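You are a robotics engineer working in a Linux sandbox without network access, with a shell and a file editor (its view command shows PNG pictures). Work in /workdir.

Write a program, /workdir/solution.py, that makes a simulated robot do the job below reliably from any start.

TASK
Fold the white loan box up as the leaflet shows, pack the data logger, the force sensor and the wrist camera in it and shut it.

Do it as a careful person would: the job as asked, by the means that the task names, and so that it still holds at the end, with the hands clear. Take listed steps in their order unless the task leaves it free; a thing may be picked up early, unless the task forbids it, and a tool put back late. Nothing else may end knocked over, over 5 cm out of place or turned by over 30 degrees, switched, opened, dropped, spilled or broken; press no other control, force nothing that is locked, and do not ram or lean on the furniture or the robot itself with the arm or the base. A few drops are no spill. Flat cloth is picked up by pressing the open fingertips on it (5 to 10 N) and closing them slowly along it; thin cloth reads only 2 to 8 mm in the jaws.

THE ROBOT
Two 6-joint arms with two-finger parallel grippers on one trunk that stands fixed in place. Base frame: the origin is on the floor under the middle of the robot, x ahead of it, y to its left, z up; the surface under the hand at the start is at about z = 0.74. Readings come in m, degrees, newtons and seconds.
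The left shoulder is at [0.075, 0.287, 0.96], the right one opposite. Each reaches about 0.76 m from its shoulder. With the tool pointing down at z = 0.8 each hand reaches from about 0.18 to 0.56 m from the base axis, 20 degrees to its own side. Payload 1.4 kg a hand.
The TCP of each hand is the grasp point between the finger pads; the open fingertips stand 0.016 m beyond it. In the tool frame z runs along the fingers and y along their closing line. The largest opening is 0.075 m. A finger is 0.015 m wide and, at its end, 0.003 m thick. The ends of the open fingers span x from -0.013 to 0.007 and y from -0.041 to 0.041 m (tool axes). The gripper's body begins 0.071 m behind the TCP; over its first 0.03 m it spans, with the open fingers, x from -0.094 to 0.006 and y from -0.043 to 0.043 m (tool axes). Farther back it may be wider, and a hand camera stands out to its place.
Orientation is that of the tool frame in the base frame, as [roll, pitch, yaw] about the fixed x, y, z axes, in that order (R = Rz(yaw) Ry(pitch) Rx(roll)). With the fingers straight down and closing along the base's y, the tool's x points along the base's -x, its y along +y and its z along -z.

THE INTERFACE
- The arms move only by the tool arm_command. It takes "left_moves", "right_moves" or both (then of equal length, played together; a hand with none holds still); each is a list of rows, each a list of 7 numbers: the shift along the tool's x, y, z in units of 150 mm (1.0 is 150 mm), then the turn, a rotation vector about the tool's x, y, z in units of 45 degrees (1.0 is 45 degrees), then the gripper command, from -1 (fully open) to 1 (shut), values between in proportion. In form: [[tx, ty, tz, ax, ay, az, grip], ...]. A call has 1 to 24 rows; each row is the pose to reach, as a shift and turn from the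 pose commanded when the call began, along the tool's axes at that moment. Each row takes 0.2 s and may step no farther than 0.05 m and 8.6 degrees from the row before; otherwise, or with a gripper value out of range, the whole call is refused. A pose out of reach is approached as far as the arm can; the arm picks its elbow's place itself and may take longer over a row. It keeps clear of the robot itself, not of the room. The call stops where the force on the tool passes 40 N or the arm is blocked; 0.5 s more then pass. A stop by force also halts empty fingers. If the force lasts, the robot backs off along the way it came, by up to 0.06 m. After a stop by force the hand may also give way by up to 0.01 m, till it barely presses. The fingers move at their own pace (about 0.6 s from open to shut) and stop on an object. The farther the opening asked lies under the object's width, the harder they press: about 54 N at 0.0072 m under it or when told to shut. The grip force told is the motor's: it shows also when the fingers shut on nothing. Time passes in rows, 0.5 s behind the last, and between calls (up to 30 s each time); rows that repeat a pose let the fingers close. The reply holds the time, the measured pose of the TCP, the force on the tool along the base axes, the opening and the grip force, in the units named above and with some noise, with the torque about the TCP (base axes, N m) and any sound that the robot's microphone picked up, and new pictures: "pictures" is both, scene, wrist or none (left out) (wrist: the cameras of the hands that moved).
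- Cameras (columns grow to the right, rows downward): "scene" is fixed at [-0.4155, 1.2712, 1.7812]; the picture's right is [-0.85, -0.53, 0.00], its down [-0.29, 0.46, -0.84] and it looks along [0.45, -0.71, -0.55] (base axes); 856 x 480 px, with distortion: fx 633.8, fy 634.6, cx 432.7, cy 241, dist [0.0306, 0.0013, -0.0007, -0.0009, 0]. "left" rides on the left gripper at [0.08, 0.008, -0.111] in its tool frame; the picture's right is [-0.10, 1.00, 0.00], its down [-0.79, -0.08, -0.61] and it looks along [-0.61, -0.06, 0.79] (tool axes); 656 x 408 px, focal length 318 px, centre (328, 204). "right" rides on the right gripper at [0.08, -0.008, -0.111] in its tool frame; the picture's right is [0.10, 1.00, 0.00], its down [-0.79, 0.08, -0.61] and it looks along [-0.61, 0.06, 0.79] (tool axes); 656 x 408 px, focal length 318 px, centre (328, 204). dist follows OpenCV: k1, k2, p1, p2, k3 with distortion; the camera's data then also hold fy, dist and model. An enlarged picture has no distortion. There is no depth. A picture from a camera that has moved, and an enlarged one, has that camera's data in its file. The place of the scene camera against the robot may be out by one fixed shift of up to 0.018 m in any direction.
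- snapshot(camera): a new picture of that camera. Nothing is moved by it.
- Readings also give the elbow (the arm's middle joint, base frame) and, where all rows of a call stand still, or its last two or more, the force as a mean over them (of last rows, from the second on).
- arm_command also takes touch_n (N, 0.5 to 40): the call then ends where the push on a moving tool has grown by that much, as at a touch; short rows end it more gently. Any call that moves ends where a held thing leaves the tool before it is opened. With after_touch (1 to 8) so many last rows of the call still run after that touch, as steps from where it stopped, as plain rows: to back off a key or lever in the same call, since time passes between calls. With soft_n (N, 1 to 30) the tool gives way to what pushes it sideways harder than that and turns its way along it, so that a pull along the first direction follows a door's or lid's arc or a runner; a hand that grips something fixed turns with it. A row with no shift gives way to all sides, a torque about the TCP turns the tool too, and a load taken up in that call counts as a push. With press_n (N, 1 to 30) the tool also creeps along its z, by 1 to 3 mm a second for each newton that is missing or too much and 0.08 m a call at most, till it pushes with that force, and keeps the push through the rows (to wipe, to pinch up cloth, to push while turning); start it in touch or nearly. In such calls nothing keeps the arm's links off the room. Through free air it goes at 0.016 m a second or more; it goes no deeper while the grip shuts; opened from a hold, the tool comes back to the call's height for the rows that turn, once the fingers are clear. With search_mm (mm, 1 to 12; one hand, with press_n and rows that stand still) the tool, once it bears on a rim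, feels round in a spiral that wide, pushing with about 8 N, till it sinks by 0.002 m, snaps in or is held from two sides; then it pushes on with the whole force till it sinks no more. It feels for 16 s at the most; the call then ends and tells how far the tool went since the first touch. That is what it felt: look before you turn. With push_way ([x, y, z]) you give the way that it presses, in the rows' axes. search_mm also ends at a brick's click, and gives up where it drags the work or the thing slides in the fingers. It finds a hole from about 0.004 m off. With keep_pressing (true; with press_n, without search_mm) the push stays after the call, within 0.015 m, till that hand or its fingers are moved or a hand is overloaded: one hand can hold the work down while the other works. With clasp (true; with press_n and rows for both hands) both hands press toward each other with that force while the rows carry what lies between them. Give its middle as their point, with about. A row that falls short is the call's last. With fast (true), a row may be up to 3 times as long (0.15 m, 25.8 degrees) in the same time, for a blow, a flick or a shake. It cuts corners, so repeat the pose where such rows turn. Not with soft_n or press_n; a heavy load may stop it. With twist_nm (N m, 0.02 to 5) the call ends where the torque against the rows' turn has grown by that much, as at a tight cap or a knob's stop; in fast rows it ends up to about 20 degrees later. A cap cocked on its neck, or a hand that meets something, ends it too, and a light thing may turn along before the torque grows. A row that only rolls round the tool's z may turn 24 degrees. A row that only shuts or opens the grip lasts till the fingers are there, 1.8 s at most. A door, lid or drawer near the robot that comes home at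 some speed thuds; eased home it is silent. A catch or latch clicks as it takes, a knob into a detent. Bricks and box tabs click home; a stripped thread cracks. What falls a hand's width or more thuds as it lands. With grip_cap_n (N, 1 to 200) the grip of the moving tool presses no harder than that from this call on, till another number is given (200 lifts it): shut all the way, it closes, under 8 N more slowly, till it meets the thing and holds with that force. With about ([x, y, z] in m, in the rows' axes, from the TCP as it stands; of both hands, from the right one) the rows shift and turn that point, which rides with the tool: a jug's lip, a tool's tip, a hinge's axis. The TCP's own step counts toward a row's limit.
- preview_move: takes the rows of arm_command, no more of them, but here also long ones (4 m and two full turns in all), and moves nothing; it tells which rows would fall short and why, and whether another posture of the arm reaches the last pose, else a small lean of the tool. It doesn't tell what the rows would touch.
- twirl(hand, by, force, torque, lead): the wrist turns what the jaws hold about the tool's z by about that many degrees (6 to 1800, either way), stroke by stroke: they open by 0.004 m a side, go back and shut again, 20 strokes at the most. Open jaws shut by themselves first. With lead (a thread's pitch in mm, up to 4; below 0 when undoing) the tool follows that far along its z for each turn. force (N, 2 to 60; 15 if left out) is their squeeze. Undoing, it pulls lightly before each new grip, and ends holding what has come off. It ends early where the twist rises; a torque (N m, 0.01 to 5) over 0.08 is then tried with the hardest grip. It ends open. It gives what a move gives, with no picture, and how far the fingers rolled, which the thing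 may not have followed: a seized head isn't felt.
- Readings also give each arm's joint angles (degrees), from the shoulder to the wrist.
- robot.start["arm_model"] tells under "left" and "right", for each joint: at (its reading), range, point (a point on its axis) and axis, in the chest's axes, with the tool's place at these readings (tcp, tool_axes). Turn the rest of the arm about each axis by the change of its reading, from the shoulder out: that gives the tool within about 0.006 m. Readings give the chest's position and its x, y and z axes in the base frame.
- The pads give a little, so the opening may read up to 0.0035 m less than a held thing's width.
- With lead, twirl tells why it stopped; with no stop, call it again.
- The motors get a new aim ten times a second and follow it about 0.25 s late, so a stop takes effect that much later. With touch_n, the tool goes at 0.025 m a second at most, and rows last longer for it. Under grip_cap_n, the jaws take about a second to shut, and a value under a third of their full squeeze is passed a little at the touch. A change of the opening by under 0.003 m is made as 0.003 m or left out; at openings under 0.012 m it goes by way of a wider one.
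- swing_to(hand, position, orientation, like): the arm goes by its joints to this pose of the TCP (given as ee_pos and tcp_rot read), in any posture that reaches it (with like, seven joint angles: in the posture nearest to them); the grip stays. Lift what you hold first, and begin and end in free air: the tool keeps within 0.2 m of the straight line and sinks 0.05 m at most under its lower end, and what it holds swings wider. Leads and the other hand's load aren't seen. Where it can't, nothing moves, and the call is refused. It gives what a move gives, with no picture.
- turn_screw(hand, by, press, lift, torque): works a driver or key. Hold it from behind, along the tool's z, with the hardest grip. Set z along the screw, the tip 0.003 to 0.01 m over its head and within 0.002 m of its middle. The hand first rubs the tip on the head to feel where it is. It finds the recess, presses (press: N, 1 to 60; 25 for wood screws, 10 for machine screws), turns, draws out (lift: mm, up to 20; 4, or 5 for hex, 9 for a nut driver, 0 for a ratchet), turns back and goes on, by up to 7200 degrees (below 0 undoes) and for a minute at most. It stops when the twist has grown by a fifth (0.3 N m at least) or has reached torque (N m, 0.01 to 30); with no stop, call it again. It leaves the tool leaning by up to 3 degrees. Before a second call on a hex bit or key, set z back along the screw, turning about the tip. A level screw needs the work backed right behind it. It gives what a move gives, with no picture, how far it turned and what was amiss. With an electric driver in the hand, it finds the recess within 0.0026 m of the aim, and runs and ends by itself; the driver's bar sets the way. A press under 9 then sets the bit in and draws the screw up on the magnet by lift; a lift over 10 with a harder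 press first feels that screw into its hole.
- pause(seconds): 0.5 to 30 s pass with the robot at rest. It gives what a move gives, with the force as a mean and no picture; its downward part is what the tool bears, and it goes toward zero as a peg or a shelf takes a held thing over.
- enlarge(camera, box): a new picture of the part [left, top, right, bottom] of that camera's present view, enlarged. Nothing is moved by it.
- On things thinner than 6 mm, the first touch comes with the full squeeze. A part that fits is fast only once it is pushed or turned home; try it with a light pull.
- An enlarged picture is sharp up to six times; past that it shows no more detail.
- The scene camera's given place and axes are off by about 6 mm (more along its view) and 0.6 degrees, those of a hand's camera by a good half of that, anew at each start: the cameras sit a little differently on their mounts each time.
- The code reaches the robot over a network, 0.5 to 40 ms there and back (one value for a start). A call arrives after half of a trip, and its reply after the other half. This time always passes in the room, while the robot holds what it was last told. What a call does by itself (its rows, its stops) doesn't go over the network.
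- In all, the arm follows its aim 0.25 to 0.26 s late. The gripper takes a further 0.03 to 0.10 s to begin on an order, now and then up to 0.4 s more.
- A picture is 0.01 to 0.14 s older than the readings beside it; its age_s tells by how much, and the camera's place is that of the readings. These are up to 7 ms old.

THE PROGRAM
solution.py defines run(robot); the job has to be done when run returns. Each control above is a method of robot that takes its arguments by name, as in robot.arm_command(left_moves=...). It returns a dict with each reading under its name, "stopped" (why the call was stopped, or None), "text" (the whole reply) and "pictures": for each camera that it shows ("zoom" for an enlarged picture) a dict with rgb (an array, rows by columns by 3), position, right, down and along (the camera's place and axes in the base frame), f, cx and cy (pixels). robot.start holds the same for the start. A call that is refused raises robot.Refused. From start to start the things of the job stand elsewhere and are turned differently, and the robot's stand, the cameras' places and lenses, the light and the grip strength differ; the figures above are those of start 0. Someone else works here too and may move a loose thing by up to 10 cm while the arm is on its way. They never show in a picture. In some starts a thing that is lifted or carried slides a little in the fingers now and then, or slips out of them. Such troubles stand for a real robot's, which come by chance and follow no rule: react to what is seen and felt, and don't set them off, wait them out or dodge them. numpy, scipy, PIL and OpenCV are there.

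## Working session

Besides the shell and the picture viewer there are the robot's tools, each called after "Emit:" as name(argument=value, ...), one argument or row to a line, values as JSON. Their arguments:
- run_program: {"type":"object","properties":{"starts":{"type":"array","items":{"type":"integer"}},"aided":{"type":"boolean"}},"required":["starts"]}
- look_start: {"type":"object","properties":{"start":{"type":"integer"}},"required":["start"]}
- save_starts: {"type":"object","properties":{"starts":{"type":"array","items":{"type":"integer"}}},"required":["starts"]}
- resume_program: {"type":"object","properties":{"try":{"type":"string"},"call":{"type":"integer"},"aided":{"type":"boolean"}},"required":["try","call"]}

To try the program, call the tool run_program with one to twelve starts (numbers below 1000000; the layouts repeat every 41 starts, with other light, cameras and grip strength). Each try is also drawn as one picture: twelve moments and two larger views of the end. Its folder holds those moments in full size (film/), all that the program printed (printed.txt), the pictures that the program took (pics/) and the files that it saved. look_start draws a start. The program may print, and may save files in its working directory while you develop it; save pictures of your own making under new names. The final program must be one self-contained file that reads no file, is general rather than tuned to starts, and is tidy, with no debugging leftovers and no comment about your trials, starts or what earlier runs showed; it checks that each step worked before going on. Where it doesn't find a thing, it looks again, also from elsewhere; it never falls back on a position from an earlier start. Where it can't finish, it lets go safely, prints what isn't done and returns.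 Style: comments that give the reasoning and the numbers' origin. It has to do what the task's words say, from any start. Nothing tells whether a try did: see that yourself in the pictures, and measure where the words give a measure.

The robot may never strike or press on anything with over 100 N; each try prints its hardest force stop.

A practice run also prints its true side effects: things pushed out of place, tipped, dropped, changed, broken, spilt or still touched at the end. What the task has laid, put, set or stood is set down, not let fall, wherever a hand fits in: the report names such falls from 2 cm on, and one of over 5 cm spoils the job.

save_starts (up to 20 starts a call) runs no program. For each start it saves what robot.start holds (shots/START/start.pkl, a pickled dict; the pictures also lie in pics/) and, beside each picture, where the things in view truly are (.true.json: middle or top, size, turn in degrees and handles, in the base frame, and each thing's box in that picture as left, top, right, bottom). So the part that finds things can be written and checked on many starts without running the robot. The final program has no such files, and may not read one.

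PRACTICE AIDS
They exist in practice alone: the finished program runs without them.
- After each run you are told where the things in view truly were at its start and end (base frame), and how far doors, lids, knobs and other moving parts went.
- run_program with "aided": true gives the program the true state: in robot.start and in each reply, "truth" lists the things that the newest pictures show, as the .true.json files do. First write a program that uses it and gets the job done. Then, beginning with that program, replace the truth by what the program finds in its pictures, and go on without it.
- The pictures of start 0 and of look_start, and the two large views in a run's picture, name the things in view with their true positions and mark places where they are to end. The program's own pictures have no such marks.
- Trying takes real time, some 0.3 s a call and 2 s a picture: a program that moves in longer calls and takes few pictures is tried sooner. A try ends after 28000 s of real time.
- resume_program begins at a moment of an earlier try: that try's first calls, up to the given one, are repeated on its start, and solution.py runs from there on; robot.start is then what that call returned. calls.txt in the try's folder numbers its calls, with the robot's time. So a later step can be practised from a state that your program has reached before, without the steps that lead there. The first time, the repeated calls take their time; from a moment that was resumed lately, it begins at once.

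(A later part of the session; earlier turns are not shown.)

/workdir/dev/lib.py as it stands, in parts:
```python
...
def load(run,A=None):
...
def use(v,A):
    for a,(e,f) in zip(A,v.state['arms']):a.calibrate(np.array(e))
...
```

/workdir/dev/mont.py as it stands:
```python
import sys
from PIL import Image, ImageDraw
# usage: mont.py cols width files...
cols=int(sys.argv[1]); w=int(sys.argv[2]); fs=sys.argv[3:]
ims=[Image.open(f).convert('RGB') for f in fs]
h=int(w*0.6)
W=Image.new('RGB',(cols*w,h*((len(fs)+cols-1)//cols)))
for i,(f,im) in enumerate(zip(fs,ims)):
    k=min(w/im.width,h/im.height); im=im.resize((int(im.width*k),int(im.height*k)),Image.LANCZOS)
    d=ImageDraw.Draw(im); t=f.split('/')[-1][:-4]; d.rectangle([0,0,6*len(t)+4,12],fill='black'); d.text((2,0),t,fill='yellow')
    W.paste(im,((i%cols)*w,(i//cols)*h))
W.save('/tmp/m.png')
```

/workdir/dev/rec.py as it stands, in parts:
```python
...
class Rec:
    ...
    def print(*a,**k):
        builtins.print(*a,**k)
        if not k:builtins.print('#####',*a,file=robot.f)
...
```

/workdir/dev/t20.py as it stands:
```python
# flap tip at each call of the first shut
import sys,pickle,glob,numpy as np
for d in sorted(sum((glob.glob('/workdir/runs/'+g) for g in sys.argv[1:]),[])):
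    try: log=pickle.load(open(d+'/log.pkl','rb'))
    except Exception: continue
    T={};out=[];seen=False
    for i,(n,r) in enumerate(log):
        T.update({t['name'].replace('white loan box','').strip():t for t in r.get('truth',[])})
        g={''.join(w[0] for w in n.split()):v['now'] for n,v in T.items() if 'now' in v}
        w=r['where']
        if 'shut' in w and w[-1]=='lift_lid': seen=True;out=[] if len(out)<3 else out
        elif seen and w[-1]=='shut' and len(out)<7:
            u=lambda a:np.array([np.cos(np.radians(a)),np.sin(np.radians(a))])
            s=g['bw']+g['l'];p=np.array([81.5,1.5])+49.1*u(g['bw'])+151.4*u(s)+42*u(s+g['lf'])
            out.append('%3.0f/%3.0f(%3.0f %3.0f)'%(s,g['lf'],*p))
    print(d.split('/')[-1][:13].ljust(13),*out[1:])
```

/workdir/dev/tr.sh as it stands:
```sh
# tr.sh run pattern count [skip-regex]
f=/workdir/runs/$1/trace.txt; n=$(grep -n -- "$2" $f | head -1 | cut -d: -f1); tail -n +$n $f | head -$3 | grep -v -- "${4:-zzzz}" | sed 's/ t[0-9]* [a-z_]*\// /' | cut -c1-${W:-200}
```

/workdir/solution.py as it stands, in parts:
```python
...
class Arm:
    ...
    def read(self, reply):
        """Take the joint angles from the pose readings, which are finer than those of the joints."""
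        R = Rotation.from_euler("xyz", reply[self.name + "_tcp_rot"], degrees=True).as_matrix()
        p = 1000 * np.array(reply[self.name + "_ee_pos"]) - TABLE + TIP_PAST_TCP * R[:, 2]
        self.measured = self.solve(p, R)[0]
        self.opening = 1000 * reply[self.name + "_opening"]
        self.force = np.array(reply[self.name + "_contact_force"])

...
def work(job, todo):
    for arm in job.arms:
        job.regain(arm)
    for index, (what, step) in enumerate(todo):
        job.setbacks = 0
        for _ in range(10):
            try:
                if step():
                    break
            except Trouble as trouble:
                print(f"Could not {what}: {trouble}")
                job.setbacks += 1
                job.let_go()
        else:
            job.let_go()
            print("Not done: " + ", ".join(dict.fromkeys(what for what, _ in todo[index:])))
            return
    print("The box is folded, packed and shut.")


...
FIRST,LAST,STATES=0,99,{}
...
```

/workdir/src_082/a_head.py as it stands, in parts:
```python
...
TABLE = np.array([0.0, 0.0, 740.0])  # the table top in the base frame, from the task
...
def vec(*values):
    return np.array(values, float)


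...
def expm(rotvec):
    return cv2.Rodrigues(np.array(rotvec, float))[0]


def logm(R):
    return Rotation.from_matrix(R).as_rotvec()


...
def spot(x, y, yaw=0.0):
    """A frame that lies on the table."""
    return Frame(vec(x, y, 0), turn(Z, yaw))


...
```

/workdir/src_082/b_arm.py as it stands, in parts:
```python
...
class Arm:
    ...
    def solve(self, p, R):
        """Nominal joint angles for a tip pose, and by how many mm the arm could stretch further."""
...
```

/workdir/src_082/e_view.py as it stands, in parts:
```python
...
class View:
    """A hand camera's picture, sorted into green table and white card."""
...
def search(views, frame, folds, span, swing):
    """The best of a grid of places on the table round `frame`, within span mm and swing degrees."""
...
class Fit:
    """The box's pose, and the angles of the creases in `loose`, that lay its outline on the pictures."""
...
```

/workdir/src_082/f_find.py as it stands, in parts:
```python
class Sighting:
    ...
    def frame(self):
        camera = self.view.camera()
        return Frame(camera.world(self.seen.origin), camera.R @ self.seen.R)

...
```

```bash
cd /workdir && python3 dev/t20.py '083_*'; W=190 dev/tr.sh 083_start300 'shut/press_front' 26; echo; grep -n "fit" runs/083_start307/trace.txt | tail -n 36 | cut -c1-170; sed -n 505,700p runs/082_start300/calls.txt | awk '{printf "%s:%s ", $1,substr($4,1,2)}'
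```

```text
083_start300  149/ 59(-86 108) 155/ 95(-65  74) 174/ 91(-70  25) 179/ 88(-70  11) 180/ 88(-70  10) 182/ 86(-70   2)
083_start307  147/ 60(-84 114) 154/103(-59  77) 170/104(-62  36) 170/103(-63  34) 174/ 91(-70  25) 180/ 87(-70   7)
083_start308  145/ 61(-81 118) 150/105(-56  84) 168/105(-61  39) 169/103(-62  37) 174/ 91(-70  23) 181/ 87(-70   6)
549 press_front r[-5 -78 47] e[-5 -2 -4] F[-1 0 27] o0.0 |[3 4 1] 1/0
550 shut l[-2 331 76] e[-2 1 -4] F[-1 -1 0] o0.0 r[-6 -71 57] e F[0 0 1] o0.0 |[3 4 1] 1/0
551 shut r[-2 -68 47] e[-2 0 -3] F[1 0 11] o0.0 |[3 4 1] 1/0
552 lift_lid l[-2 173 142] e[-2 -5 4] F[2 2 -2] o0.0 r[-3 -66 47] e[-3 2 -3] F[-1 0 12] o0.0 |[3 4 1] 1/0
553 lift_lid l[-8 95 112] e[-8 -5 -1] F[-3 0 0] o29.2 r[-3 -66 47] e[-3 2 -3] F[-1 -1 11] o0.0 |[3 4 1] 1/0 bw=78 l=18
554 lift_lid l[-7 66 66] e[-7 -1 -2] F[-1 2 2] o74.9 r[-3 -66 47] e[-3 2 -3] F[0 -2 11] o0.0 |[3 4 1] 1/0 bw=90 l=32 rbe=90
555 shut l[-6 57 58] e[-6 -2 -1] F[-1 0 0] o69.1 |[3 4 1] 1/0 l=58
556 shut r[-2 -69 125] e[-2 -1 -1] F[-1 -1 0] o0.0 |[3 4 1] 1/0
557 shut r[-3 -55 92] e[-3 -2 -4] F[0 -4 2] o0.0 |[4 6 1] 1/0 bw=85 l=71 lf=95
558 shut l[-4 59 44] e[-4 4 -6] F[-2 2 3] o65.9 r[-6 -61 54] e[-6 1 -5] F[0 -4 1] o0.0 |[5 10 1] 1/0 bw=87 l=87 lf=91 llw=90
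559 shut l[-4 59 40] e[-4 5 -9] F[-1 2 3] o65.9 |[5 11 1] 1/0 l=92 lf=88
560 shut r[-1 -92 58] e[-1 0 -4] F[2 0 -2] o0.0 |[5 11 1] 1/0
561 shut l[-4 59 40] e[-4 5 -5] F[-1 2 6] o63.0 |[5 11 1] 1/0 bw=89 l=94 lbe=91 lf=86
562 shut |[5 11 1] 1/0
563 shut l[5 148 115] e[5 -2 0] F[0 0 -1] o63.0 |[5 11 1] 1/0 ls=90
564 shut |[5 11 1] 1/0
565 look_at_box l[-125 286 202] e[1 0 2] F[1 0 1] o74.9 r[-88 -209 204] e[3 4 4] F[1 1 1] o74.9 |[5 11 1] 1/0
   fit 267 1 [418.  14.  -0.] -3 fs=97 ns=95 ffe=90 front=109 nw=84 back=87 lid=96
   fit 158 43 flap:60 back:50 lid:15 [417.  15.   0.] -4 fs=98 ns=93 ffe=91 front=94 back=61 lid=22
   fit 151 53 flap:60 back:52 lid:35 [417.  15.  -0.] -4 fs=98 ns=93 ffe=90 front=93
   fit 149 40 flap:60 back:52 lid:52 [417.  15.   0.] -4 fs=98 ns=93 ffe=91 front=93
##### The box is folded, packed and shut.

310:   fit 233 0 near wing:45 [355.  46.   0.] 2 ns=92 ffe=83 front=94
330:   fit 177 2 [345. -35.   0.] 0 top=77 nw=80
331:   fit 189 0 near wing:0 [345. -35.  -0.] 0 top=76
332:   fit 194 0 near wing:45 [345. -35.  -0.] -0 top=77
333:   fit 167 2 [345. -35.   0.] 0 top=76 nw=82
334:   fit 186 2 far wing:0 [345. -35.  -0.] 0 top=76 nw=80
335:   fit 130 25 far wing:45 [345. -35.   0.] 0 ns=87 front=93 nw=80
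355:   fit 273 8 [370.  11.  -0.] -0 ns=91 ffe=83 nfe=84 front=93 fw=92
356:   fit 261 25 far wing:0 [370.  11.  -0.] -0 ns=97 ffe=83 front=93 fw=-13
357:   fit 259 40 far wing:45 [370.  11.  -0.] -0 ns=97 front=92
358:   fit 274 4 [370.  11.  -0.] -0 ns=93 ffe=83 front=93 fw=92
359:   fit 268 5 flap:0 [370.  11.  -0.] -0 ns=93 ffe=83 front=92 fw=89
373:   fit 219 3 [383.  17.   0.] 0 fs=93 nfe=81 fbe=84 front=91 nw=94 fw=93
374:   fit 206 25 flap:0 [383.  17.   0.] 0 fs=93 nfe=81 fbe=84 front=91 nw=94 fw=92
375:   fit 222 3 [383.  17.   0.] 0 fs=93 nfe=81 fbe=84 front=92 nw=94 fw=93
376:   fit 227 3 back:0 lid:0 [383.  17.   0.] 0 fs=93 ns=87 nfe=81 fbe=84 front=91 nw=93 fw=92 flap=59 back=-2 lid=3
377:   fit 201 75 back:20 lid:10 [380.  16.   0.] 2 ffe=83 nfe=84 front=93 fw=90 back=17 lid=3
378:   fit 190 84 back:10 lid:45 [380.  17.   0.] 2 ffe=83 nfe=84 front=92 fw=91 back=1 lid=35
379:   fit 136 75 back:45 lid:45 [379.  16.  -0.] 3 ffe=82 nfe=85 front=94 back=27 lid=36
394:   fit 212 8 [378.  15.  -0.] 1 ns=87 ffe=83 nfe=83 front=93 fw=94 back=50 lid=17
395:   fit 220 0 back:0 lid:0 [378.  15.   0.] 0 ns=91 nfe=84 front=92 back=38 lid=22
396:   fit 196 18 back:20 lid:10 [378.  16.  -0.] 1 ns=87 ffe=82 nfe=81 front=91 fw=88 back=41 lid=23
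397:   fit 199 18 back:10 lid:45 [378.  15.   0.] 1 ffe=83 nfe=82 front=92 fw=89 back=23 lid=48
398:   fit 211 9 lid:45 [378.  15.  -0.] 1 ns=87 ffe=82 nfe=82 front=92 fw=94 back=40 lid=34
399:   fit 213 7 [378.  15.  -0.] 1 ns=86 ffe=82 front=93 fw=93 back=50 lid=17
410:   fit 194 16 [379.  16.   0.] 1 ns=86 ffe=82 front=92 fw=92 back=48 lid=15
421:   fit 205 3 [379.  15.  -0.] 2 ns=87 nfe=83 front=93 fw=94 back=50 lid=17
432:   fit 203 3 [379.  15.  -0.] 1 ns=86 ffe=82 nfe=84 front=93 fw=93 back=49 lid=17
435:   fit 191 15 [379.  14.  -0.] 2 ns=86 ffe=83 front=95 fw=93 back=49 lid=16
436:   fit 184 4 flap:60 back:50 lid:15 [379.  15.   0.] 1 ns=87 ffe=82 nfe=85 front=93 fw=93
437:   fit 191 5 flap:60 back:52 lid:35 [379.  14.  -0.] 2 ns=86 ffe=83 front=95 fw=93 back=44 lid=26
438:   fit 189 5 flap:60 back:52 lid:52 [379.  15.  -0.] 1 ffe=83 nfe=83 front=94 fw=94 back=38 lid=36
456:   fit 191 17 [384.  23.  -1.] 2 fs=101 ns=98 ffe=92 nfe=90 front=107 top=83 back=87 lid=101
457:   fit 119 79 flap:60 back:50 lid:15 [386.  23.  -0.] 1 fs=104 ns=96 ffe=95 front=108
458:   fit 111 100 flap:60 back:52 lid:35 [386.  23.  -0.] 1 fs=104 ns=92 ffe=94 front=101
459:   fit 116 70 flap:60 back:52 lid:52 [386.  23.  -0.] 1 fs=104 ns=91 ffe=95 nfe=85 front=101
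505:sn 506:ar 507:pa 508:sn 509:pa 510:sn 511:ar 512:ar 513:ar 514:ar 515:ar 516:ar 517:ar 518:ar 519:ar 520:ar 521:ar 522:ar 523:ar 524:pa 525:ar 526:pa 527:ar 528:pa 529:sn 530:pa 531:sn 532:ar 533:ar 534:ar 535:ar 536:ar 537:ar 538:ar 539:ar 540:ar 541:ar 542:ar 543:pa 544:ar 545:pa 546:ar 547:pa 548:sn 549:pa 550:sn 551:ar 552:ar 553:ar 554:ar 555:ar 556:ar 557:ar 558:ar 559:ar 560:ar 561:ar 562:pa 563:ar 564:pa 565:ar 566:pa 567:sn 568:pa 569:sn 570:ar 571:pa 572:sn 573:pa 574:sn 575:sw 576:sw 577:ar 578:ar 579:ar 580:ar 581:ar 582:pa 583:sn 584:pa 585:sn 586:ar 587:ar 588:ar 589:ar 590:ar 591:ar 592:ar 593:ar 594:ar 595:ar 596:ar 597:pa 598:ar 599:pa 600:ar 601:pa 602:sn 603:pa 604:sn 605:ar 606:ar 607:ar 608:ar 609:ar 610:ar 611:ar 612:ar 613:ar 614:ar 615:ar 616:pa 617:ar 618:pa 619:ar 620:pa 621:sn 622:pa 623:sn 624:ar 625:ar 626:ar 627:ar 628:ar 629:ar 630:ar 631:ar 632:ar 633:ar 634:ar 635:pa 636:ar 637:pa 638:ar 639:pa 640:sn 641:pa 642:sn 643:ar 644:ar 645:ar 646:ar 647:ar 648:ar 649:ar 650:ar 651:ar 652:ar 653:ar 654:pa 655:ar 656:pa 657:ar 658:pa 659:sn 660:pa 661:sn 662:ar 663:ar 664:ar 665:ar 666:ar 667:ar 668:ar 669:ar 670:ar 671:ar 672:ar 673:pa 674:ar 675:pa 676:ar 677:pa 678:sn 679:pa 680:sn 681:ar 682:ar 683:ar 684:ar 685:ar 686:ar 687:ar 688:ar 689:ar 690:ar 691:ar 692:pa 693:ar 694:pa 695:sw 696:sw 697:ar 698:ar 699:ar 700:ar 
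```

```bash
cd /workdir && P=runs/082_start300/pics; python3 dev/mont.py 3 430 $P/565_right.png $P/587_right.png $P/607_right.png $P/563_left.png $P/585_left.png $P/605_left.png $P/627_right.png $P/663_right.png $P/742_right.png
```

```text
(no output)
```

View /tmp/m.png

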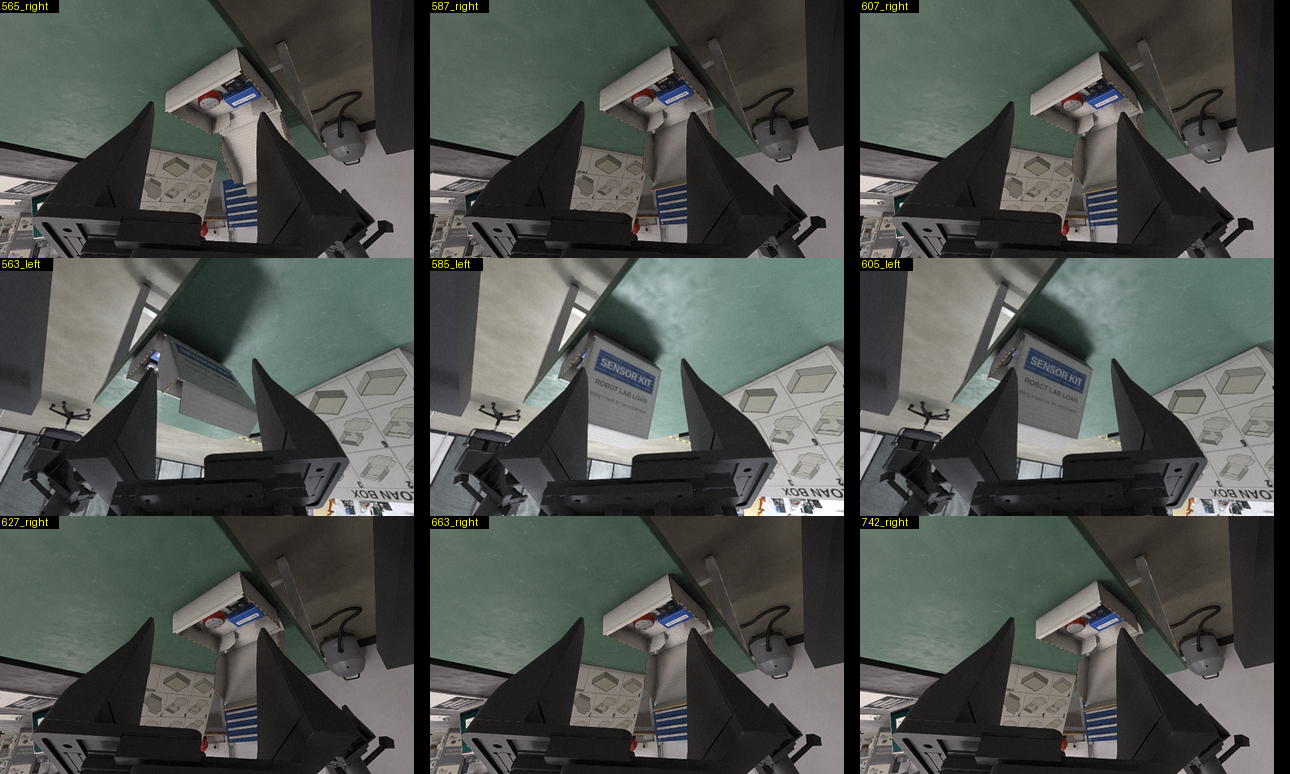

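```bash
cd /workdir && cat > dev/mk2.py <<'E'
# mk2.py first last donor_run function call -> dev build that resumes an UNRECORDED try at `call` with the donor run's state
import sys,glob,pickle
a=sys.argv[1:];log=pickle.load(open('/workdir/runs/%s/log.pkl'%a[2],'rb'))
i=int(a[3]) if a[3].isdigit() else next(i for i,(n,r) in enumerate(log) if a[3] in r['where'])
open('/workdir/solution.py','w').write(''.join(open(f).read() for f in sorted(glob.glob('/workdir/src/*.py')))+'\nFIRST,LAST,STATES=%s,%s,%r\n'%(a[0],a[1],{0:(log[i][1]['state'],int(a[4])+2)})+open('/workdir/dev/rec.py').read())
E
python3 dev/mk2.py 16 17 083_start300 press_front 510; sed -i 's/for _ in range(10):/for _ in range(3):/' solution.py
```

```text
(no output)
```

Emit:
resume_program(
  try="082_start300",
  call=510,
  aided=true,
)

```text
start 300: the program ran to its end; ended at 1077 s after 61 calls; force stops 0; side effects: none; picture: runs/084_start300/film.png
truly, at the start (base frame, m): white loan box middle [0.467, 0.077, 0.741], turned -30.0 degrees; data logger middle [0.575, -0.201, 0.75], turned 58.0 degrees; white loan box inside top [0.468, 0.078, 0.743], turned -30.0 degrees; force sensor middle [0.459, -0.167, 0.75], turned 18.0 degrees; wrist camera middle [0.487, -0.296, 0.75], turned -9.0 degrees; white loan box left front ear middle [0.317, 0.04, 0.741], turned to -0.0 degrees (shut 90.0, open 0.0); white loan box left side middle [0.371, 0.133, 0.741], turned to 0.0 degrees (shut 90.0, open 0.0); white loan box front wall middle [0.413, -0.015, 0.741], turned to -0.0 degrees (shut 90.0, open 0.0); white loan box wall top middle [0.399, -0.039, 0.741], turned to -0.0 degrees (shut 90.0, open 0.0); white loan box left back ear middle [0.425, 0.224, 0.741], turned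 to 0.0 degrees (shut 90.0, open 0.0); white loan box inner wall middle [0.385, -0.063, 0.741], turned to 0.0 degrees (shut 90.0, open 0.0); white loan box back wall middle [0.521, 0.168, 0.741], turned to -0.0 degrees (shut 90.0, open 0.0); white loan box right front ear middle [0.508, -0.072, 0.741], turned to -0.0 degrees (shut 90.0, open 0.0); white loan box right side middle [0.563, 0.02, 0.741], turned to 0.0 degrees (shut 90.0, open 0.0); white loan box left lid wing middle [0.487, 0.309, 0.741], turned to 0.0 degrees (shut 90.0, open 0.0); white loan box right back ear middle [0.616, 0.112, 0.741], turned to 0.0 degrees (shut 90.0, open 0.0)
truly, at the end (base frame, m): white loan box middle [0.422, 0.019, 0.741], turned 1.0 degrees; data logger middle [0.386, 0.047, 0.753], turned 0.0 degrees; white loan box inside top [0.422, 0.021, 0.743], turned 1.0 degrees; force sensor middle [0.451, 0.011, 0.753], turned 3.0 degrees; wrist camera middle [0.378, -0.009, 0.753], turned 0.0 degrees; white loan box left lid wing middle [0.339, 0.094, 0.853], turned to 90.2 degrees (shut 90.0, open 0.0); white loan box lid middle [0.421, 0.114, 0.855], turned to 51.5 degrees (shut 90.0, open 0.0); white loan box wall top middle [0.422, -0.059, 0.791], turned to 85.1 degrees (shut 90.0, open 0.0); white loan box lid flap middle [0.421, 0.08, 0.939], turned to 47.9 degrees (shut 90.0, open 0.0); white loan box front wall middle [0.422, -0.063, 0.766], turned to 89.4 degrees (shut 90.0, open 0.0); white loan box inner wall middle [0.422, -0.055, 0.767], turned to 94.0 degrees (shut 90.0, open 0.0); white loan box left back ear middle [0.361, 0.097, 0.766], turned to 88.9 degrees (shut 90.0, open 0.0); white loan box left side middle [0.335, 0.019, 0.766], turned to 89.0 degrees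 (shut 90.0, open 0.0); white loan box back wall middle [0.421, 0.116, 0.761], turned to 51.4 degrees (shut 90.0, open 0.0); white loan box right lid wing middle [0.504, 0.096, 0.853], turned to 86.4 degrees (shut 90.0, open 0.0); white loan box right back ear middle [0.48, 0.099, 0.766], turned to 88.2 degrees (shut 90.0, open 0.0)
truly, parts that move: white loan box left front ear turns from 90 (shut) to 0 (open) degrees: -0 at the start, -6 to 149.8 on the way, 89.6 at the end; white loan box left side turns from 90 (shut) to 0 (open) degrees: 0 at the start, -0.1 to 138.7 on the way, 89 at the end; white loan box front wall turns from 90 (shut) to 0 (open) degrees: -0 at the start, -1.4 to 90.6 on the way, 89.4 at the end; white loan box wall top turns from 90 (shut) to 0 (open) degrees: -0 at the start, -0 to 95.9 on the way, 85.1 at the end; white loan box left back ear turns from 90 (shut) to 0 (open) degrees: 0 at the start, -6.2 to 149.3 on the way, 88.9 at the end; white loan box inner wall turns from 90 (shut) to 0 (open) degrees: 0 at the start, 0 to 109.9 on the way, 94 at the end; white loan box back wall turns from 90 (shut) to 0 (open) degrees: -0 at the start, -5.4 to 90.5 on the way, 51.4 at the end; white loan box right front ear turns from 90 (shut) to 0 (open) degrees: -0 at the start, -6.3 to 149.1 on the way, 89.6 at the end
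Could not shut the box: the box is not seen in the shape that it should have
Could not shut the box: the box is not seen in the shape that it should have
Not done: shut the box
```

```bash
cd /workdir && python3 dev/t20.py '084_*'; W=190 dev/tr.sh 084_start300 'fit' 32; python3 dev/t20.py '076_*' '077_*'
```

```text
084_start300 
   fit 2 166 [338.  25.   0.] 6 front=87
   fit 2 98 back:50 lid:15 flap:60 [364.  77.  -0.] -7
   fit 46 92 back:52 lid:35 flap:60 [381.  11.  -0.] -3 fs=85 front=92 back=43 lid=27
   fit 37 68 back:52 lid:52 flap:60 [358.  10.   0.] -0 back=49 lid=44
   fit 23 131 [332.  10.  -0.] -0
   fit 0 99 back:50 lid:15 flap:60 [363.  77.   0.] -7
   fit 3 90 back:52 lid:35 flap:60 [369.  42.   0.] -7
   fit 35 62 back:52 lid:52 flap:60 [344.   9.  -0.] 1
   fit 198 151 [416.  10.   0.] -1 ns=93 ffe=81 front=87 top=75
   fit 195 55 back:50 lid:15 flap:60 [416.  10.   0.] -0 ns=95 nbe=85 back=46 lid=11
   fit 177 52 back:52 lid:35 flap:60 [416.  10.  -0.] -0 fs=87 ns=94 nbe=85
   fit 163 55 back:52 lid:52 flap:60 [416.  10.   0.] -0 back=50
   fit 169 152 [416.  10.   0.] -1
   fit 164 59 back:50 lid:15 flap:60 [416.  10.   0.] -0
   fit 164 50 back:52 lid:35 flap:60 [416.  10.   0.] -0
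   fit 158 50 back:52 lid:52 flap:60 [416.   9.   0.] -0
520 look_at_box l[309 401 196] e[-1 1 -4] F[-2 -1 -2] o74.9 r[309 -304 196] e[-1 -4 -4] F[-2 0 -2] o74.9 |[63 -43 1] -1/0 bw=44
   fit 25 125 [331.  10.  -0.] -3
   fit 0 76 back:50 lid:15 flap:60 [359.  77.   0.] -7
   fit 24 54 back:52 lid:35 flap:60 [332.  10.  -0.] -4 back=55
   fit 0 66 back:52 lid:52 flap:60 [331.  45.   0.] -5
   fit 27 124 [336.  10.  -0.] -3
   fit 0 76 back:50 lid:15 flap:60 [359.  77.   0.] -7
   fit 18 53 back:52 lid:35 flap:60 [330.  11.   0.] -4
   fit 0 66 back:52 lid:52 flap:60 [331.  45.   0.] -5
   fit 161 140 [416.   6.  -0.] -0 fs=86 ns=94 front=92
   fit 155 35 back:50 lid:15 flap:60 [417.   6.  -0.] 0 fs=87 ns=93 front=92 back=53
   fit 158 45 back:52 lid:35 flap:60 [416.   6.   0.] 0 fs=86 ns=86 front=91
   fit 169 58 back:52 lid:52 flap:60 [416.   6.   0.] 0 fs=86 ns=86 front=91
   fit 146 140 [417.   8.   0.] 0
   fit 133 35 back:50 lid:15 flap:60 [417.   7.   0.] 1
   fit 151 46 back:52 lid:35 flap:60 [416.   7.   0.] 0
076_start167  149/ 59(-86 109) 156/ 96(-65  73) 172/ 91(-70  29) 175/ 90(-70  21) 176/ 90(-70  19) 182/ 87(-70   2)
076_start193  144/ 62(-80 120) 151/102(-58  83) 168/106(-61  41) 170/105(-61  34) 174/ 91(-70  25) 181/ 88(-70   7)
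076_start194  145/ 59(-82 119) 151/100(-59  84) 168/103(-63  40) 172/ 98(-66  29) 174/ 90(-70  23) 181/ 88(-70   5)
076_start197  148/ 59(-85 111) 155/ 97(-64  76) 173/ 91(-70  28) 176/ 90(-70  19) 176/ 90(-70  18) 182/ 87(-70   2)
076_start198  146/ 59(-83 116) 153/ 99(-61  80) 169/103(-63  38) 170/102(-63  34) 174/ 91(-70  25) 181/ 86(-70   5)
076_start199  146/ 60(-82 116) 152/105(-56  82) 168/106(-61  39) 171/102(-63  33) 175/ 90(-70  22) 182/ 88(-70   5)
076_start200  146/ 59(-83 117) 151/107(-54  83) 167/110(-58  43) 169/107(-60  38) 172/ 91(-70  29) 180/ 88(-70  10)
076_start201  146/ 60(-82 117) 152/ 99(-61  81) 169/ 97(-67  37) 174/ 91(-70  23) 174/ 90(-70  23) 180/ 88(-70   8)
076_start203  148/ 59(-84 112) 153/106(-57  77) 170/106(-60  36) 171/105(-61  33) 174/ 91(-70  25) 182/ 86(-70   3)
076_start204  146/ 59(-82 119) 152/102(-59  82) 169/105(-61  38) 176/ 90(-70  19) 176/ 90(-70  18) 182/ 88(-70   2)
077_start168  145/ 61(-80 120) 151/103(-57  84) 168/107(-60  41) 169/106(-60  38) 173/ 91(-70  27) 181/ 87(-70   5)
077_start171  147/ 59(-83 115) 153/ 99(-62  79) 170/100(-64  36) 175/ 90(-70  21) 175/ 90(-70  21) 182/ 87(-70   2)
077_start180  146/ 59(-82 119) 152/102(-59  81) 170/ 97(-67  34) 174/ 91(-70  24) 174/ 90(-70  23) 182/ 88(-70   4)
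077_start183  146/ 60(-82 116) 152/101(-59  82) 170/ 95(-68  34) 175/ 90(-70  22) 175/ 90(-70  22) 182/ 88(-70   4)
077_start192  148/ 59(-85 112) 154/101(-61  76) 169/104(-62  37) 173/ 96(-67  26) 175/ 90(-70  22) 182/ 87(-70   3)
077_start205  146/ 59(-82 118) 153/ 96(-63  80) 172/ 91(-71  31) 174/ 90(-70  23) 174/ 90(-70  23) 182/ 86(-70   4)
077_start206  146/ 60(-82 118) 152/102(-58  81) 168/103(-62  39) 175/ 90(-70  21) 176/ 90(-70  21) 181/ 87(-70   5)
077_start207  146/ 60(-82 118) 151/102(-58  83) 168/102(-63  39) 174/ 91(-70  24) 174/ 90(-70  23) 182/ 88(-70   4)
077_start208  148/ 59(-85 111) 155/ 97(-64  74) 173/ 91(-70  27) 177/ 89(-70  16) 178/ 89(-70  15) 182/ 86(-70   2)
077_start240  109/ 59( 34 176) 109/ 59( 34 176)  89/ 59( 95 191)  86/ 59(103 193)  86/ 59(104 193)  91/ 59( 88 191)
```

```bash
cd /workdir && python3 dev/mk2.py 16 17 083_start300 549 510; sed -i 's/for _ in range(10):/for _ in range(3):/' solution.py
```

```text
(no output)
```

Emit:
resume_program(
  try="082_start300",
  call=510,
  aided=true,
)

```text
start 300: the program ran to its end; ended at 1024 s after 30 calls; force stops 0; side effects: none; picture: runs/085_start300/film.png
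truly, at the start (base frame, m): white loan box middle [0.467, 0.077, 0.741], turned -30.0 degrees; data logger middle [0.575, -0.201, 0.75], turned 58.0 degrees; white loan box inside top [0.468, 0.078, 0.743], turned -30.0 degrees; force sensor middle [0.459, -0.167, 0.75], turned 18.0 degrees; wrist camera middle [0.487, -0.296, 0.75], turned -9.0 degrees; white loan box left front ear middle [0.317, 0.04, 0.741], turned to -0.0 degrees (shut 90.0, open 0.0); white loan box left side middle [0.371, 0.133, 0.741], turned to 0.0 degrees (shut 90.0, open 0.0); white loan box front wall middle [0.413, -0.015, 0.741], turned to -0.0 degrees (shut 90.0, open 0.0); white loan box wall top middle [0.399, -0.039, 0.741], turned to -0.0 degrees (shut 90.0, open 0.0); white loan box left back ear middle [0.425, 0.224, 0.741], turned to 0.0 degrees (shut 90.0, open 0.0); white loan box inner wall middle [0.385, -0.063, 0.741], turned to 0.0 degrees (shut 90.0, open 0.0); white loan box back wall middle [0.521, 0.168, 0.741], turned to -0.0 degrees (shut 90.0, open 0.0); white loan box right front ear middle [0.508, -0.072, 0.741], turned to -0.0 degrees (shut 90.0, open 0.0); white loan box right side middle [0.563, 0.02, 0.741], turned to 0.0 degrees (shut 90.0, open 0.0); white loan box left lid wing middle [0.487, 0.309, 0.741], turned to 0.0 degrees (shut 90.0, open 0.0); white loan box right back ear middle [0.616, 0.112, 0.741], turned to 0.0 degrees (shut 90.0, open 0.0)
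truly, at the end (base frame, m): white loan box wall top middle [0.421, -0.058, 0.791], turned to 89.5 degrees (shut 90.0, open 0.0); white loan box front wall middle [0.421, -0.061, 0.766], turned to 89.4 degrees (shut 90.0, open 0.0); white loan box inner wall middle [0.421, -0.054, 0.766], turned to 89.6 degrees (shut 90.0, open 0.0); white loan box left side middle [0.334, 0.02, 0.766], turned to 89.6 degrees (shut 90.0, open 0.0); white loan box left lid wing middle [0.339, 0.025, 0.768], turned to 90.3 degrees (shut 90.0, open 0.0); white loan box back wall middle [0.42, 0.104, 0.766], turned to 87.6 degrees (shut 90.0, open 0.0); white loan box lid middle [0.421, 0.028, 0.787], turned to 94.9 degrees (shut 90.0, open 0.0); white loan box right side middle [0.507, 0.022, 0.766], turned to 89.6 degrees (shut 90.0, open 0.0)
truly, parts that move: white loan box left front ear turns from 90 (shut) to 0 (open) degrees: -0 at the start, -0 to -0 on the way, -0 at the end; white loan box left side turns from 90 (shut) to 0 (open) degrees: 0 at the start, 0 to 89.6 on the way, 89.6 at the end; white loan box front wall turns from 90 (shut) to 0 (open) degrees: -0 at the start, -0 to 90.5 on the way, 89.4 at the end; white loan box wall top turns from 90 (shut) to 0 (open) degrees: -0 at the start, -0 to 89.6 on the way, 89.5 at the end; white loan box left back ear turns from 90 (shut) to 0 (open) degrees: 0 at the start, 0 to 90.6 on the way, 89.5 at the end; white loan box inner wall turns from 90 (shut) to 0 (open) degrees: 0 at the start, 0 to 96.2 on the way, 89.6 at the end; white loan box back wall turns from 90 (shut) to 0 (open) degrees: -0 at the start, -0 to 90.5 on the way, 87.6 at the end; white loan box right front ear turns from 90 (shut) to 0 (open) degrees: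 -0 at the start, -0 to -0 on the way, -0 at the end
The box is folded, packed and shut.
```

```bash
cd /workdir && python3 dev/t20.py '085_*'; W=190 dev/tr.sh 085_start300 'fit' 46
```

```text
085_start300  148/ 59(-84 113) 155/ 97(-64  75) 173/ 91(-70  26) 177/ 89(-70  16) 178/ 88(-70  13) 182/ 86(-70   2)
   fit 239 26 [416.  10.  -0.] -0 fs=87 ns=93 nbe=84 fw=93 back=42 lid=24
   fit 224 11 flap:60 back:50 lid:15 [416.  10.  -0.] -0 ns=94 nbe=85 fw=94
   fit 217 33 flap:60 back:52 lid:35 [416.  10.  -0.] -0 ns=93 nbe=84 fw=94 back=43 lid=28
   fit 214 44 flap:60 back:52 lid:52 [416.   9.  -0.] -0 fs=87 ns=94 nbe=84
520 press_front r[-6 -74 47] e[-6 2 -4] F[-1 0 27] o0.0 |[3 1 1] 0/0 iw=91 rs=89 wt=89
521 shut l[-1 330 77] e[-1 0 -3] F[-1 -2 0] o0.0 r[-5 -70 57] e F[0 0 2] o0.0 |[3 1 1] 0/0
522 shut r[-2 -68 46] e[-2 0 -4] F[0 -1 13] o0.0 |[3 1 1] 0/0
523 lift_lid l[-4 174 142] e[-4 -4 4] F[2 1 -1] o0.0 r[-3 -67 46] e[-3 1 -4] F[1 -1 12] o0.0 |[3 1 1] 0/0 bw=49
524 lift_lid l[-6 96 112] e[-6 -4 -1] F[-1 0 1] o28.4 r[-3 -67 46] e[-3 1 -4] F[1 -2 12] o0.0 |[3 1 1] 0/0 bw=77 l=16
525 lift_lid l[-8 68 67] e[-8 0 -1] F[-1 2 4] o74.9 r[-3 -67 46] e[-3 1 -4] F[0 -1 12] o0.0 |[3 1 1] 0/0 bw=90 l=30 rbe=90
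526 shut l[-6 57 59] e[-6 -2 0] F[-1 0 2] o69.1 |[3 1 1] 0/0 l=56
527 shut r[-1 -70 126] e[-1 -2 0] F[0 0 1] o0.0 |[3 1 1] 0/0
528 shut r[-2 -54 93] e[-2 -1 -3] F[2 -3 2] o0.0 |[4 6 1] 0/0 bw=84 l=70 lf=97
529 shut l[-3 60 45] e[-3 5 -5] F[-2 2 3] o65.9 r[-6 -60 53] e[-6 2 -5] F[1 -3 1] o0.0 |[5 11 1] 0/0 bw=87 l=86 lf=91 rlw=88
530 shut l[-4 61 41] e[-4 6 -7] F[-3 2 4] o65.9 |[5 11 1] 0/0 l=90 lf=89
531 shut r[-4 -93 56] e[-4 -1 -6] F[2 1 -1] o0.0 |[5 11 1] 0/0
532 shut l[-4 60 40] e[-4 6 -5] F[-2 2 7] o63.0 |[5 11 1] 0/0 l=94 lbe=91 lf=86
533 shut |[5 11 1] 0/0
534 shut l[1 151 115] e[1 2 0] F[0 0 -1] o63.0 |[5 11 1] 0/0
535 shut |[5 11 1] 0/0
536 look_at_box l[-106 290 202] e[1 0 2] F[1 0 0] o74.9 r[-103 -207 204] e[2 3 4] F[2 0 1] o74.9 |[5 11 1] 0/0
   fit 328 3 [417.  19.  -0.] 0 fs=95 ns=93 front=109 nw=83 back=87 lid=95
   fit 202 59 flap:60 back:50 lid:15 [417.  19.   0.] 0 fs=97 ns=93 ffe=89 nbe=85
   fit 191 65 flap:60 back:52 lid:35 [417.  19.   0.] 0 fs=97 ns=93 back=55
   fit 188 41 flap:60 back:52 lid:52 [417.  19.   0.] 0 fs=97 ns=93 ffe=89
##### The box is folded, packed and shut.
```

```bash
cd /workdir; cat > solution.py <<'E'
def run(robot):
    print(robot.start['text'][:900])
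    for c in ('right','left'):
        r=robot.snapshot(camera=c)
E
```

```text
(no output)
```

Emit:
resume_program(
  try="082_start300",
  call=521,
  aided=true,
)

```text
start 300: the program ran to its end; ended at 999 s after 2 calls; force stops 0; side effects: loan box lid is still touched; loan box flap is still touched; picture: runs/086_start300/film.png
truly, at the start (base frame, m): white loan box middle [0.467, 0.077, 0.741], turned -30.0 degrees; data logger middle [0.575, -0.201, 0.75], turned 58.0 degrees; white loan box inside top [0.468, 0.078, 0.743], turned -30.0 degrees; force sensor middle [0.459, -0.167, 0.75], turned 18.0 degrees; wrist camera middle [0.487, -0.296, 0.75], turned -9.0 degrees; white loan box left front ear middle [0.317, 0.04, 0.741], turned to -0.0 degrees (shut 90.0, open 0.0); white loan box left side middle [0.371, 0.133, 0.741], turned to 0.0 degrees (shut 90.0, open 0.0); white loan box front wall middle [0.413, -0.015, 0.741], turned to -0.0 degrees (shut 90.0, open 0.0); white loan box wall top middle [0.399, -0.039, 0.741], turned to -0.0 degrees (shut 90.0, open 0.0); white loan box left back ear middle [0.425, 0.224, 0.741], turned to 0.0 degrees (shut 90.0, open 0.0); white loan box inner wall middle [0.385, -0.063, 0.741], turned to 0.0 degrees (shut 90.0, open 0.0); white loan box back wall middle [0.521, 0.168, 0.741], turned to -0.0 degrees (shut 90.0, open 0.0); white loan box right front ear middle [0.508, -0.072, 0.741], turned to -0.0 degrees (shut 90.0, open 0.0); white loan box right side middle [0.563, 0.02, 0.741], turned to 0.0 degrees (shut 90.0, open 0.0); white loan box left lid wing middle [0.487, 0.309, 0.741], turned to 0.0 degrees (shut 90.0, open 0.0); white loan box right back ear middle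 [0.616, 0.112, 0.741], turned to 0.0 degrees (shut 90.0, open 0.0)
truly, at the end (base frame, m): white loan box middle [0.421, 0.019, 0.741], turned 1.0 degrees; data logger middle [0.386, 0.046, 0.753], turned 0.0 degrees; wrist camera middle [0.378, -0.009, 0.753], turned 0.0 degrees; white loan box lid flap middle [0.422, -0.053, 0.812], turned to 78.8 degrees (shut 90.0, open 0.0); white loan box wall top middle [0.422, -0.06, 0.791], turned to 85.7 degrees (shut 90.0, open 0.0); white loan box back wall middle [0.421, 0.102, 0.766], turned to 86.0 degrees (shut 90.0, open 0.0); white loan box lid middle [0.421, 0.03, 0.81], turned to 79.2 degrees (shut 90.0, open 0.0); white loan box inner wall middle [0.422, -0.056, 0.767], turned to 93.4 degrees (shut 90.0, open 0.0); white loan box front wall middle [0.422, -0.063, 0.766], turned to 89.4 degrees (shut 90.0, open 0.0); white loan box left lid wing middle [0.34, 0.021, 0.793], turned to 90.3 degrees (shut 90.0, open 0.0); white loan box left side middle [0.335, 0.018, 0.766], turned to 89.0 degrees (shut 90.0, open 0.0); leaflet middle [0.845, 0.209, 0.873], turned -75.0 degrees
truly, parts that move: white loan box left front ear turns from 90 (shut) to 0 (open) degrees: -0 at the start, -0 to -0 on the way, -0 at the end; white loan box left side turns from 90 (shut) to 0 (open) degrees: 0 at the start, 0 to 89 on the way, 89 at the end; white loan box front wall turns from 90 (shut) to 0 (open) degrees: -0 at the start, -0 to 90.4 on the way, 89.4 at the end; white loan box wall top turns from 90 (shut) to 0 (open) degrees: -0 at the start, -0 to 85.7 on the way, 85.7 at the end; white loan box left back ear turns from 90 (shut) to 0 (open) degrees: 0 at the start, 0 to 90.1 on the way, 89.3 at the end; white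 loan box inner wall turns from 90 (shut) to 0 (open) degrees: 0 at the start, 0 to 96.2 on the way, 93.4 at the end; white loan box back wall turns from 90 (shut) to 0 (open) degrees: -0 at the start, -0 to 90.5 on the way, 86 at the end; white loan box right front ear turns from 90 (shut) to 0 (open) degrees: -0 at the start, -0 to -0 on the way, -0 at the end
clock: 998.5
left_ee_pos: [0.4112, 0.0761, 0.8067]
left_tcp_rot: [-157.6, 8.7, -175.9]
left_contact_force: [-2.8, 6.3, 9.9]
left_ft_torque: [-0.43, -0.03, -0.11]
left_opening: 0.0659
left_grip_force: 0.1
left_joint angles: [23.5, 34.3, 0.0, 103.9, 23.6, 74.1, 28.4]
left_elbow: [0.215, 0.2329, 1.178]
right_ee_pos: [0.4158, -0.0613, 0.832]
right_tcp_rot: [123.6, 0.9, -177.6]
right_contact_force: [-0.6, -6.8, 8.7]
right_ft_torque: [0.03, 0.05, -0.02]
right_opening: 0.0
right_grip_force: 40.3
right_joint angles: [14.2, 42.5, 0.0, 100.4, 19.1, 35.6, 20.6]
right_elbow: [0.2519, -0.2511, 1.1549]
left joints allow a turn about the tool's z of: [150.0, -90.0]
chest position: [-0.0004, 0.0, 0.96]
chest axes: [[1.0, 0.0, 0.0003], [0.0, 1.0, 0.0], [-0.0003, 0.0, 1.0]]
```

Emit:
resume_program(
  try="082_start307",
  call=549,
  aided=true,
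)

```text
start 307: the program ran to its end; ended at 1010 s after 2 calls; force stops 0; side effects: none; picture: runs/087_start307/film.png
truly, at the start (base frame, m): white loan box middle [0.504, 0.068, 0.741], turned -4.0 degrees; data logger middle [0.484, -0.183, 0.75], turned 64.0 degrees; white loan box inside top [0.505, 0.07, 0.743], turned -4.0 degrees; force sensor middle [0.481, -0.278, 0.75], turned -32.0 degrees; wrist camera middle [0.361, -0.249, 0.75], turned -93.0 degrees; white loan box left side middle [0.394, 0.076, 0.741], turned to 0.0 degrees (shut 90.0, open 0.0); white loan box left front ear middle [0.385, -0.031, 0.741], turned to -0.0 degrees (shut 90.0, open 0.0); white loan box left back ear middle [0.402, 0.182, 0.741], turned to 0.0 degrees (shut 90.0, open 0.0); white loan box front wall middle [0.496, -0.038, 0.741], turned to -0.0 degrees (shut 90.0, open 0.0); white loan box wall top middle [0.494, -0.066, 0.741], turned to -0.0 degrees (shut 90.0, open 0.0); white loan box inner wall middle [0.492, -0.093, 0.741], turned to 0.0 degrees (shut 90.0, open 0.0); white loan box left lid wing middle [0.42, 0.285, 0.741], turned to 0.0 degrees (shut 90.0, open 0.0); white loan box back wall middle [0.513, 0.174, 0.741], turned to -0.0 degrees (shut 90.0, open 0.0); white loan box lid middle [0.52, 0.275, 0.741], turned to 0.0 degrees (shut 90.0, open 0.0); white loan box right side middle [0.615, 0.059, 0.741], turned to 0.0 degrees (shut 90.0, open 0.0); white loan box right front ear middle [0.607, -0.048, 0.741], turned to -0.0 degrees (shut 90.0, open 0.0)
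truly, at the end (base frame, m): white loan box middle [0.383, 0.006, 0.741], turned -1.0 degrees; force sensor middle [0.416, 0.0, 0.753], turned -33.0 degrees; white loan box lid flap middle [0.386, 0.204, 0.918], turned to 58.8 degrees (shut 90.0, open 0.0); white loan box left side middle [0.296, 0.007, 0.766], turned to 89.0 degrees (shut 90.0, open 0.0); white loan box wall top middle [0.382, -0.073, 0.791], turned to 84.3 degrees (shut 90.0, open 0.0); white loan box front wall middle [0.382, -0.076, 0.766], turned to 89.4 degrees (shut 90.0, open 0.0); white loan box inner wall middle [0.382, -0.069, 0.767], turned to 94.9 degrees (shut 90.0, open 0.0); white loan box left lid wing middle [0.302, 0.155, 0.851], turned to 87.6 degrees (shut 90.0, open 0.0); white loan box lid middle [0.385, 0.168, 0.838], turned to 10.3 degrees (shut 90.0, open 0.0); white loan box right lid wing middle [0.469, 0.153, 0.851], turned to 84.1 degrees (shut 90.0, open 0.0); white loan box left back ear middle [0.325, 0.085, 0.766], turned to 89.0 degrees (shut 90.0, open 0.0); white loan box right side middle [0.47, 0.005, 0.766], turned to 89.4 degrees (shut 90.0, open 0.0); white loan box back wall middle [0.384, 0.105, 0.759], turned to 44.0 degrees (shut 90.0, open 0.0)
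truly, parts that move: white loan box left side turns from 90 (shut) to 0 (open) degrees: 0 at the start, 0 to 139.5 on the way, 89 at the end; white loan box left front ear turns from 90 (shut) to 0 (open) degrees: -0 at the start, -6.9 to 149.1 on the way, 89.6 at the end; white loan box left back ear turns from 90 (shut) to 0 (open) degrees: 0 at the start, -7.2 to 149 on the way, 89 at the end; white loan box front wall turns from 90 (shut) to 0 (open) degrees: -0 at the start, -2.5 to 90.6 on the way, 89.4 at the end; white loan box wall top turns from 90 (shut) to 0 (open) degrees: -0 at the start, -0 to 96.9 on the way, 84.3 at the end; white loan box inner wall turns from 90 (shut) to 0 (open) degrees: 0 at the start, 0 to 108.5 on the way, 94.9 at the end; white loan box left lid wing turns from 90 (shut) to 0 (open) degrees: 0 at the start, 0 to 147.8 on the way, 87.6 at the end; white loan box back wall turns from 90 (shut) to 0 (open) degrees: -0 at the start, -3.5 to 90.5 on the way, 44 at the end
clock: 1009.6
left_ee_pos: [0.3135, 0.4172, 0.9576]
left_tcp_rot: [-176.0, 22.8, 135.2]
left_contact_force: [-2.1, -1.7, -0.8]
left_ft_torque: [0.06, 0.01, 0.03]
left_opening: 0.0748
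left_grip_force: 0.0
left_joint angles: [-30.1, 2.0, 0.0, 106.9, 69.1, 66.9, -75.3]
left_elbow: [0.085, 0.3151, 1.2239]
right_ee_pos: [0.171, -0.175, 0.8693]
right_tcp_rot: [178.6, -2.0, -175.4]
right_contact_force: [0.7, -2.1, 5.0]
right_ft_torque: [0.19, 0.03, 0.08]
right_opening: 0.0748
right_grip_force: 0.2
right_joint angles: [37.8, -8.9, 0.0, 139.2, 50.5, 87.7, 33.2]
right_elbow: [0.0441, -0.3129, 1.2208]
right hand out of reach, approached as far as the arm can: row 10 (row 10: the arm would meet the robot's body; short by 0.02 m and 5.0 degrees)
right joints allow a turn about the tool's z of: [0.0, 0.0]
chest position: [-0.0, 0.0002, 0.9601]
chest axes: [[1.0, 0.0, 0.0], [0.0, 1.0, 0.0], [0.0, 0.0,
```

```bash
cd /workdir; cat >> dev/lib.py <<'E'
def raw(run,donor,call):
    "views of an unrecorded run, with the donor run's calibration at `call`"
    A,V=load(donor);v=[v for v in V if v.n>=call][0];use(v,A);M={w.arm.name:w.mount for w in V};out={}
    for f in glob.glob('/workdir/runs/%s/pics/*t.png'%run):
        k,c=f.split('/')[-1][:-4].split('_')
        def mk(f=f,c=c):
            p=json.load(open(f[:-3]+'json'));p['rgb']=cv2.imread(f)[...,::-1];a=A[c=='right']
            R=expm(logm(np.column_stack([p[k] for k in('right','down','along')])))@M[c].R.T
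            a.measured=a.solve(1000*vec(*p['position'])-TABLE-R@M[c].origin,R)[0];a.opening=75;return View(a,p)
        out[int(k)]=mk
    return out,v.state
E
cat > dev/t22.py <<'E'
exec(open('/workdir/dev/lib.py').read())
P,S=raw('082_start307','083_start307',455);pl=S['plain'];print(pl)
def go(ks,box,shapes,span=24,swing=8):
    vs=[P[k]() for k in ks]
    for v in vs:v.bare=(pl['near_edge']+15,pl['right_edge']+15),(pl['leaflet']-15,420)
    for s in shapes:
        folds={**pl['folds'],**s};f=Fit(vs,search(vs,box,folds,span,swing),folds,loose=list(folds))
        print(ks,s,span,f.hits,f.against,f.frame.origin.round(),round(f.frame.yaw),round(f.folds['back']),round(f.folds['lid']))
sh=[dict(back=45,lid=12),dict(back=0,lid=0)]
go((512,514),spot(380,8),sh);go((529,531),spot(380,8),sh);go((602,604),spot(380,8),sh);go((602,604),spot(380,8),sh[1:],300,70)
E
python3 dev/t22.py
```

```text
{'folds': {'far side': 89.0, 'near side': 89.0, 'far front ear': 87.0, 'near front ear': 87.0, 'far back ear': 87.0, 'near back ear': 87.0, 'front': 89.0, 'top': 81.0, 'inner': 98.0, 'near wing': 86.0, 'far wing': 86.0, 'flap': 56.0, 'back': 45.0, 'lid': 12.0}, 'unpacked': ['data logger', 'wrist camera', 'force sensor'], 'clicks': 2, 'near_edge': 255, 'right_edge': -495, 'leaflet': 695}
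(512, 514) {'back': 45, 'lid': 12} 24 214 20 [377.  11.   0.] 0 47 13
(512, 514) {'back': 0, 'lid': 0} 24 204 12 [377.  11.  -0.] 0 35 20
(529, 531) {'back': 45, 'lid': 12} 24 183 18 [380.  11.  -0.] 1 46 16
(529, 531) {'back': 0, 'lid': 0} 24 179 158 [385.  11.   0.] -1 11 11
(602, 604) {'back': 45, 'lid': 12} 24 164 5 [381.  11.  -0.] 1 45 12
(602, 604) {'back': 0, 'lid': 0} 24 186 142 [385.  11.  -0.] -1 9 9
(602, 604) {'back': 0, 'lid': 0} 300 44 0 [170. 151.  -0.] 0 -1 0
```

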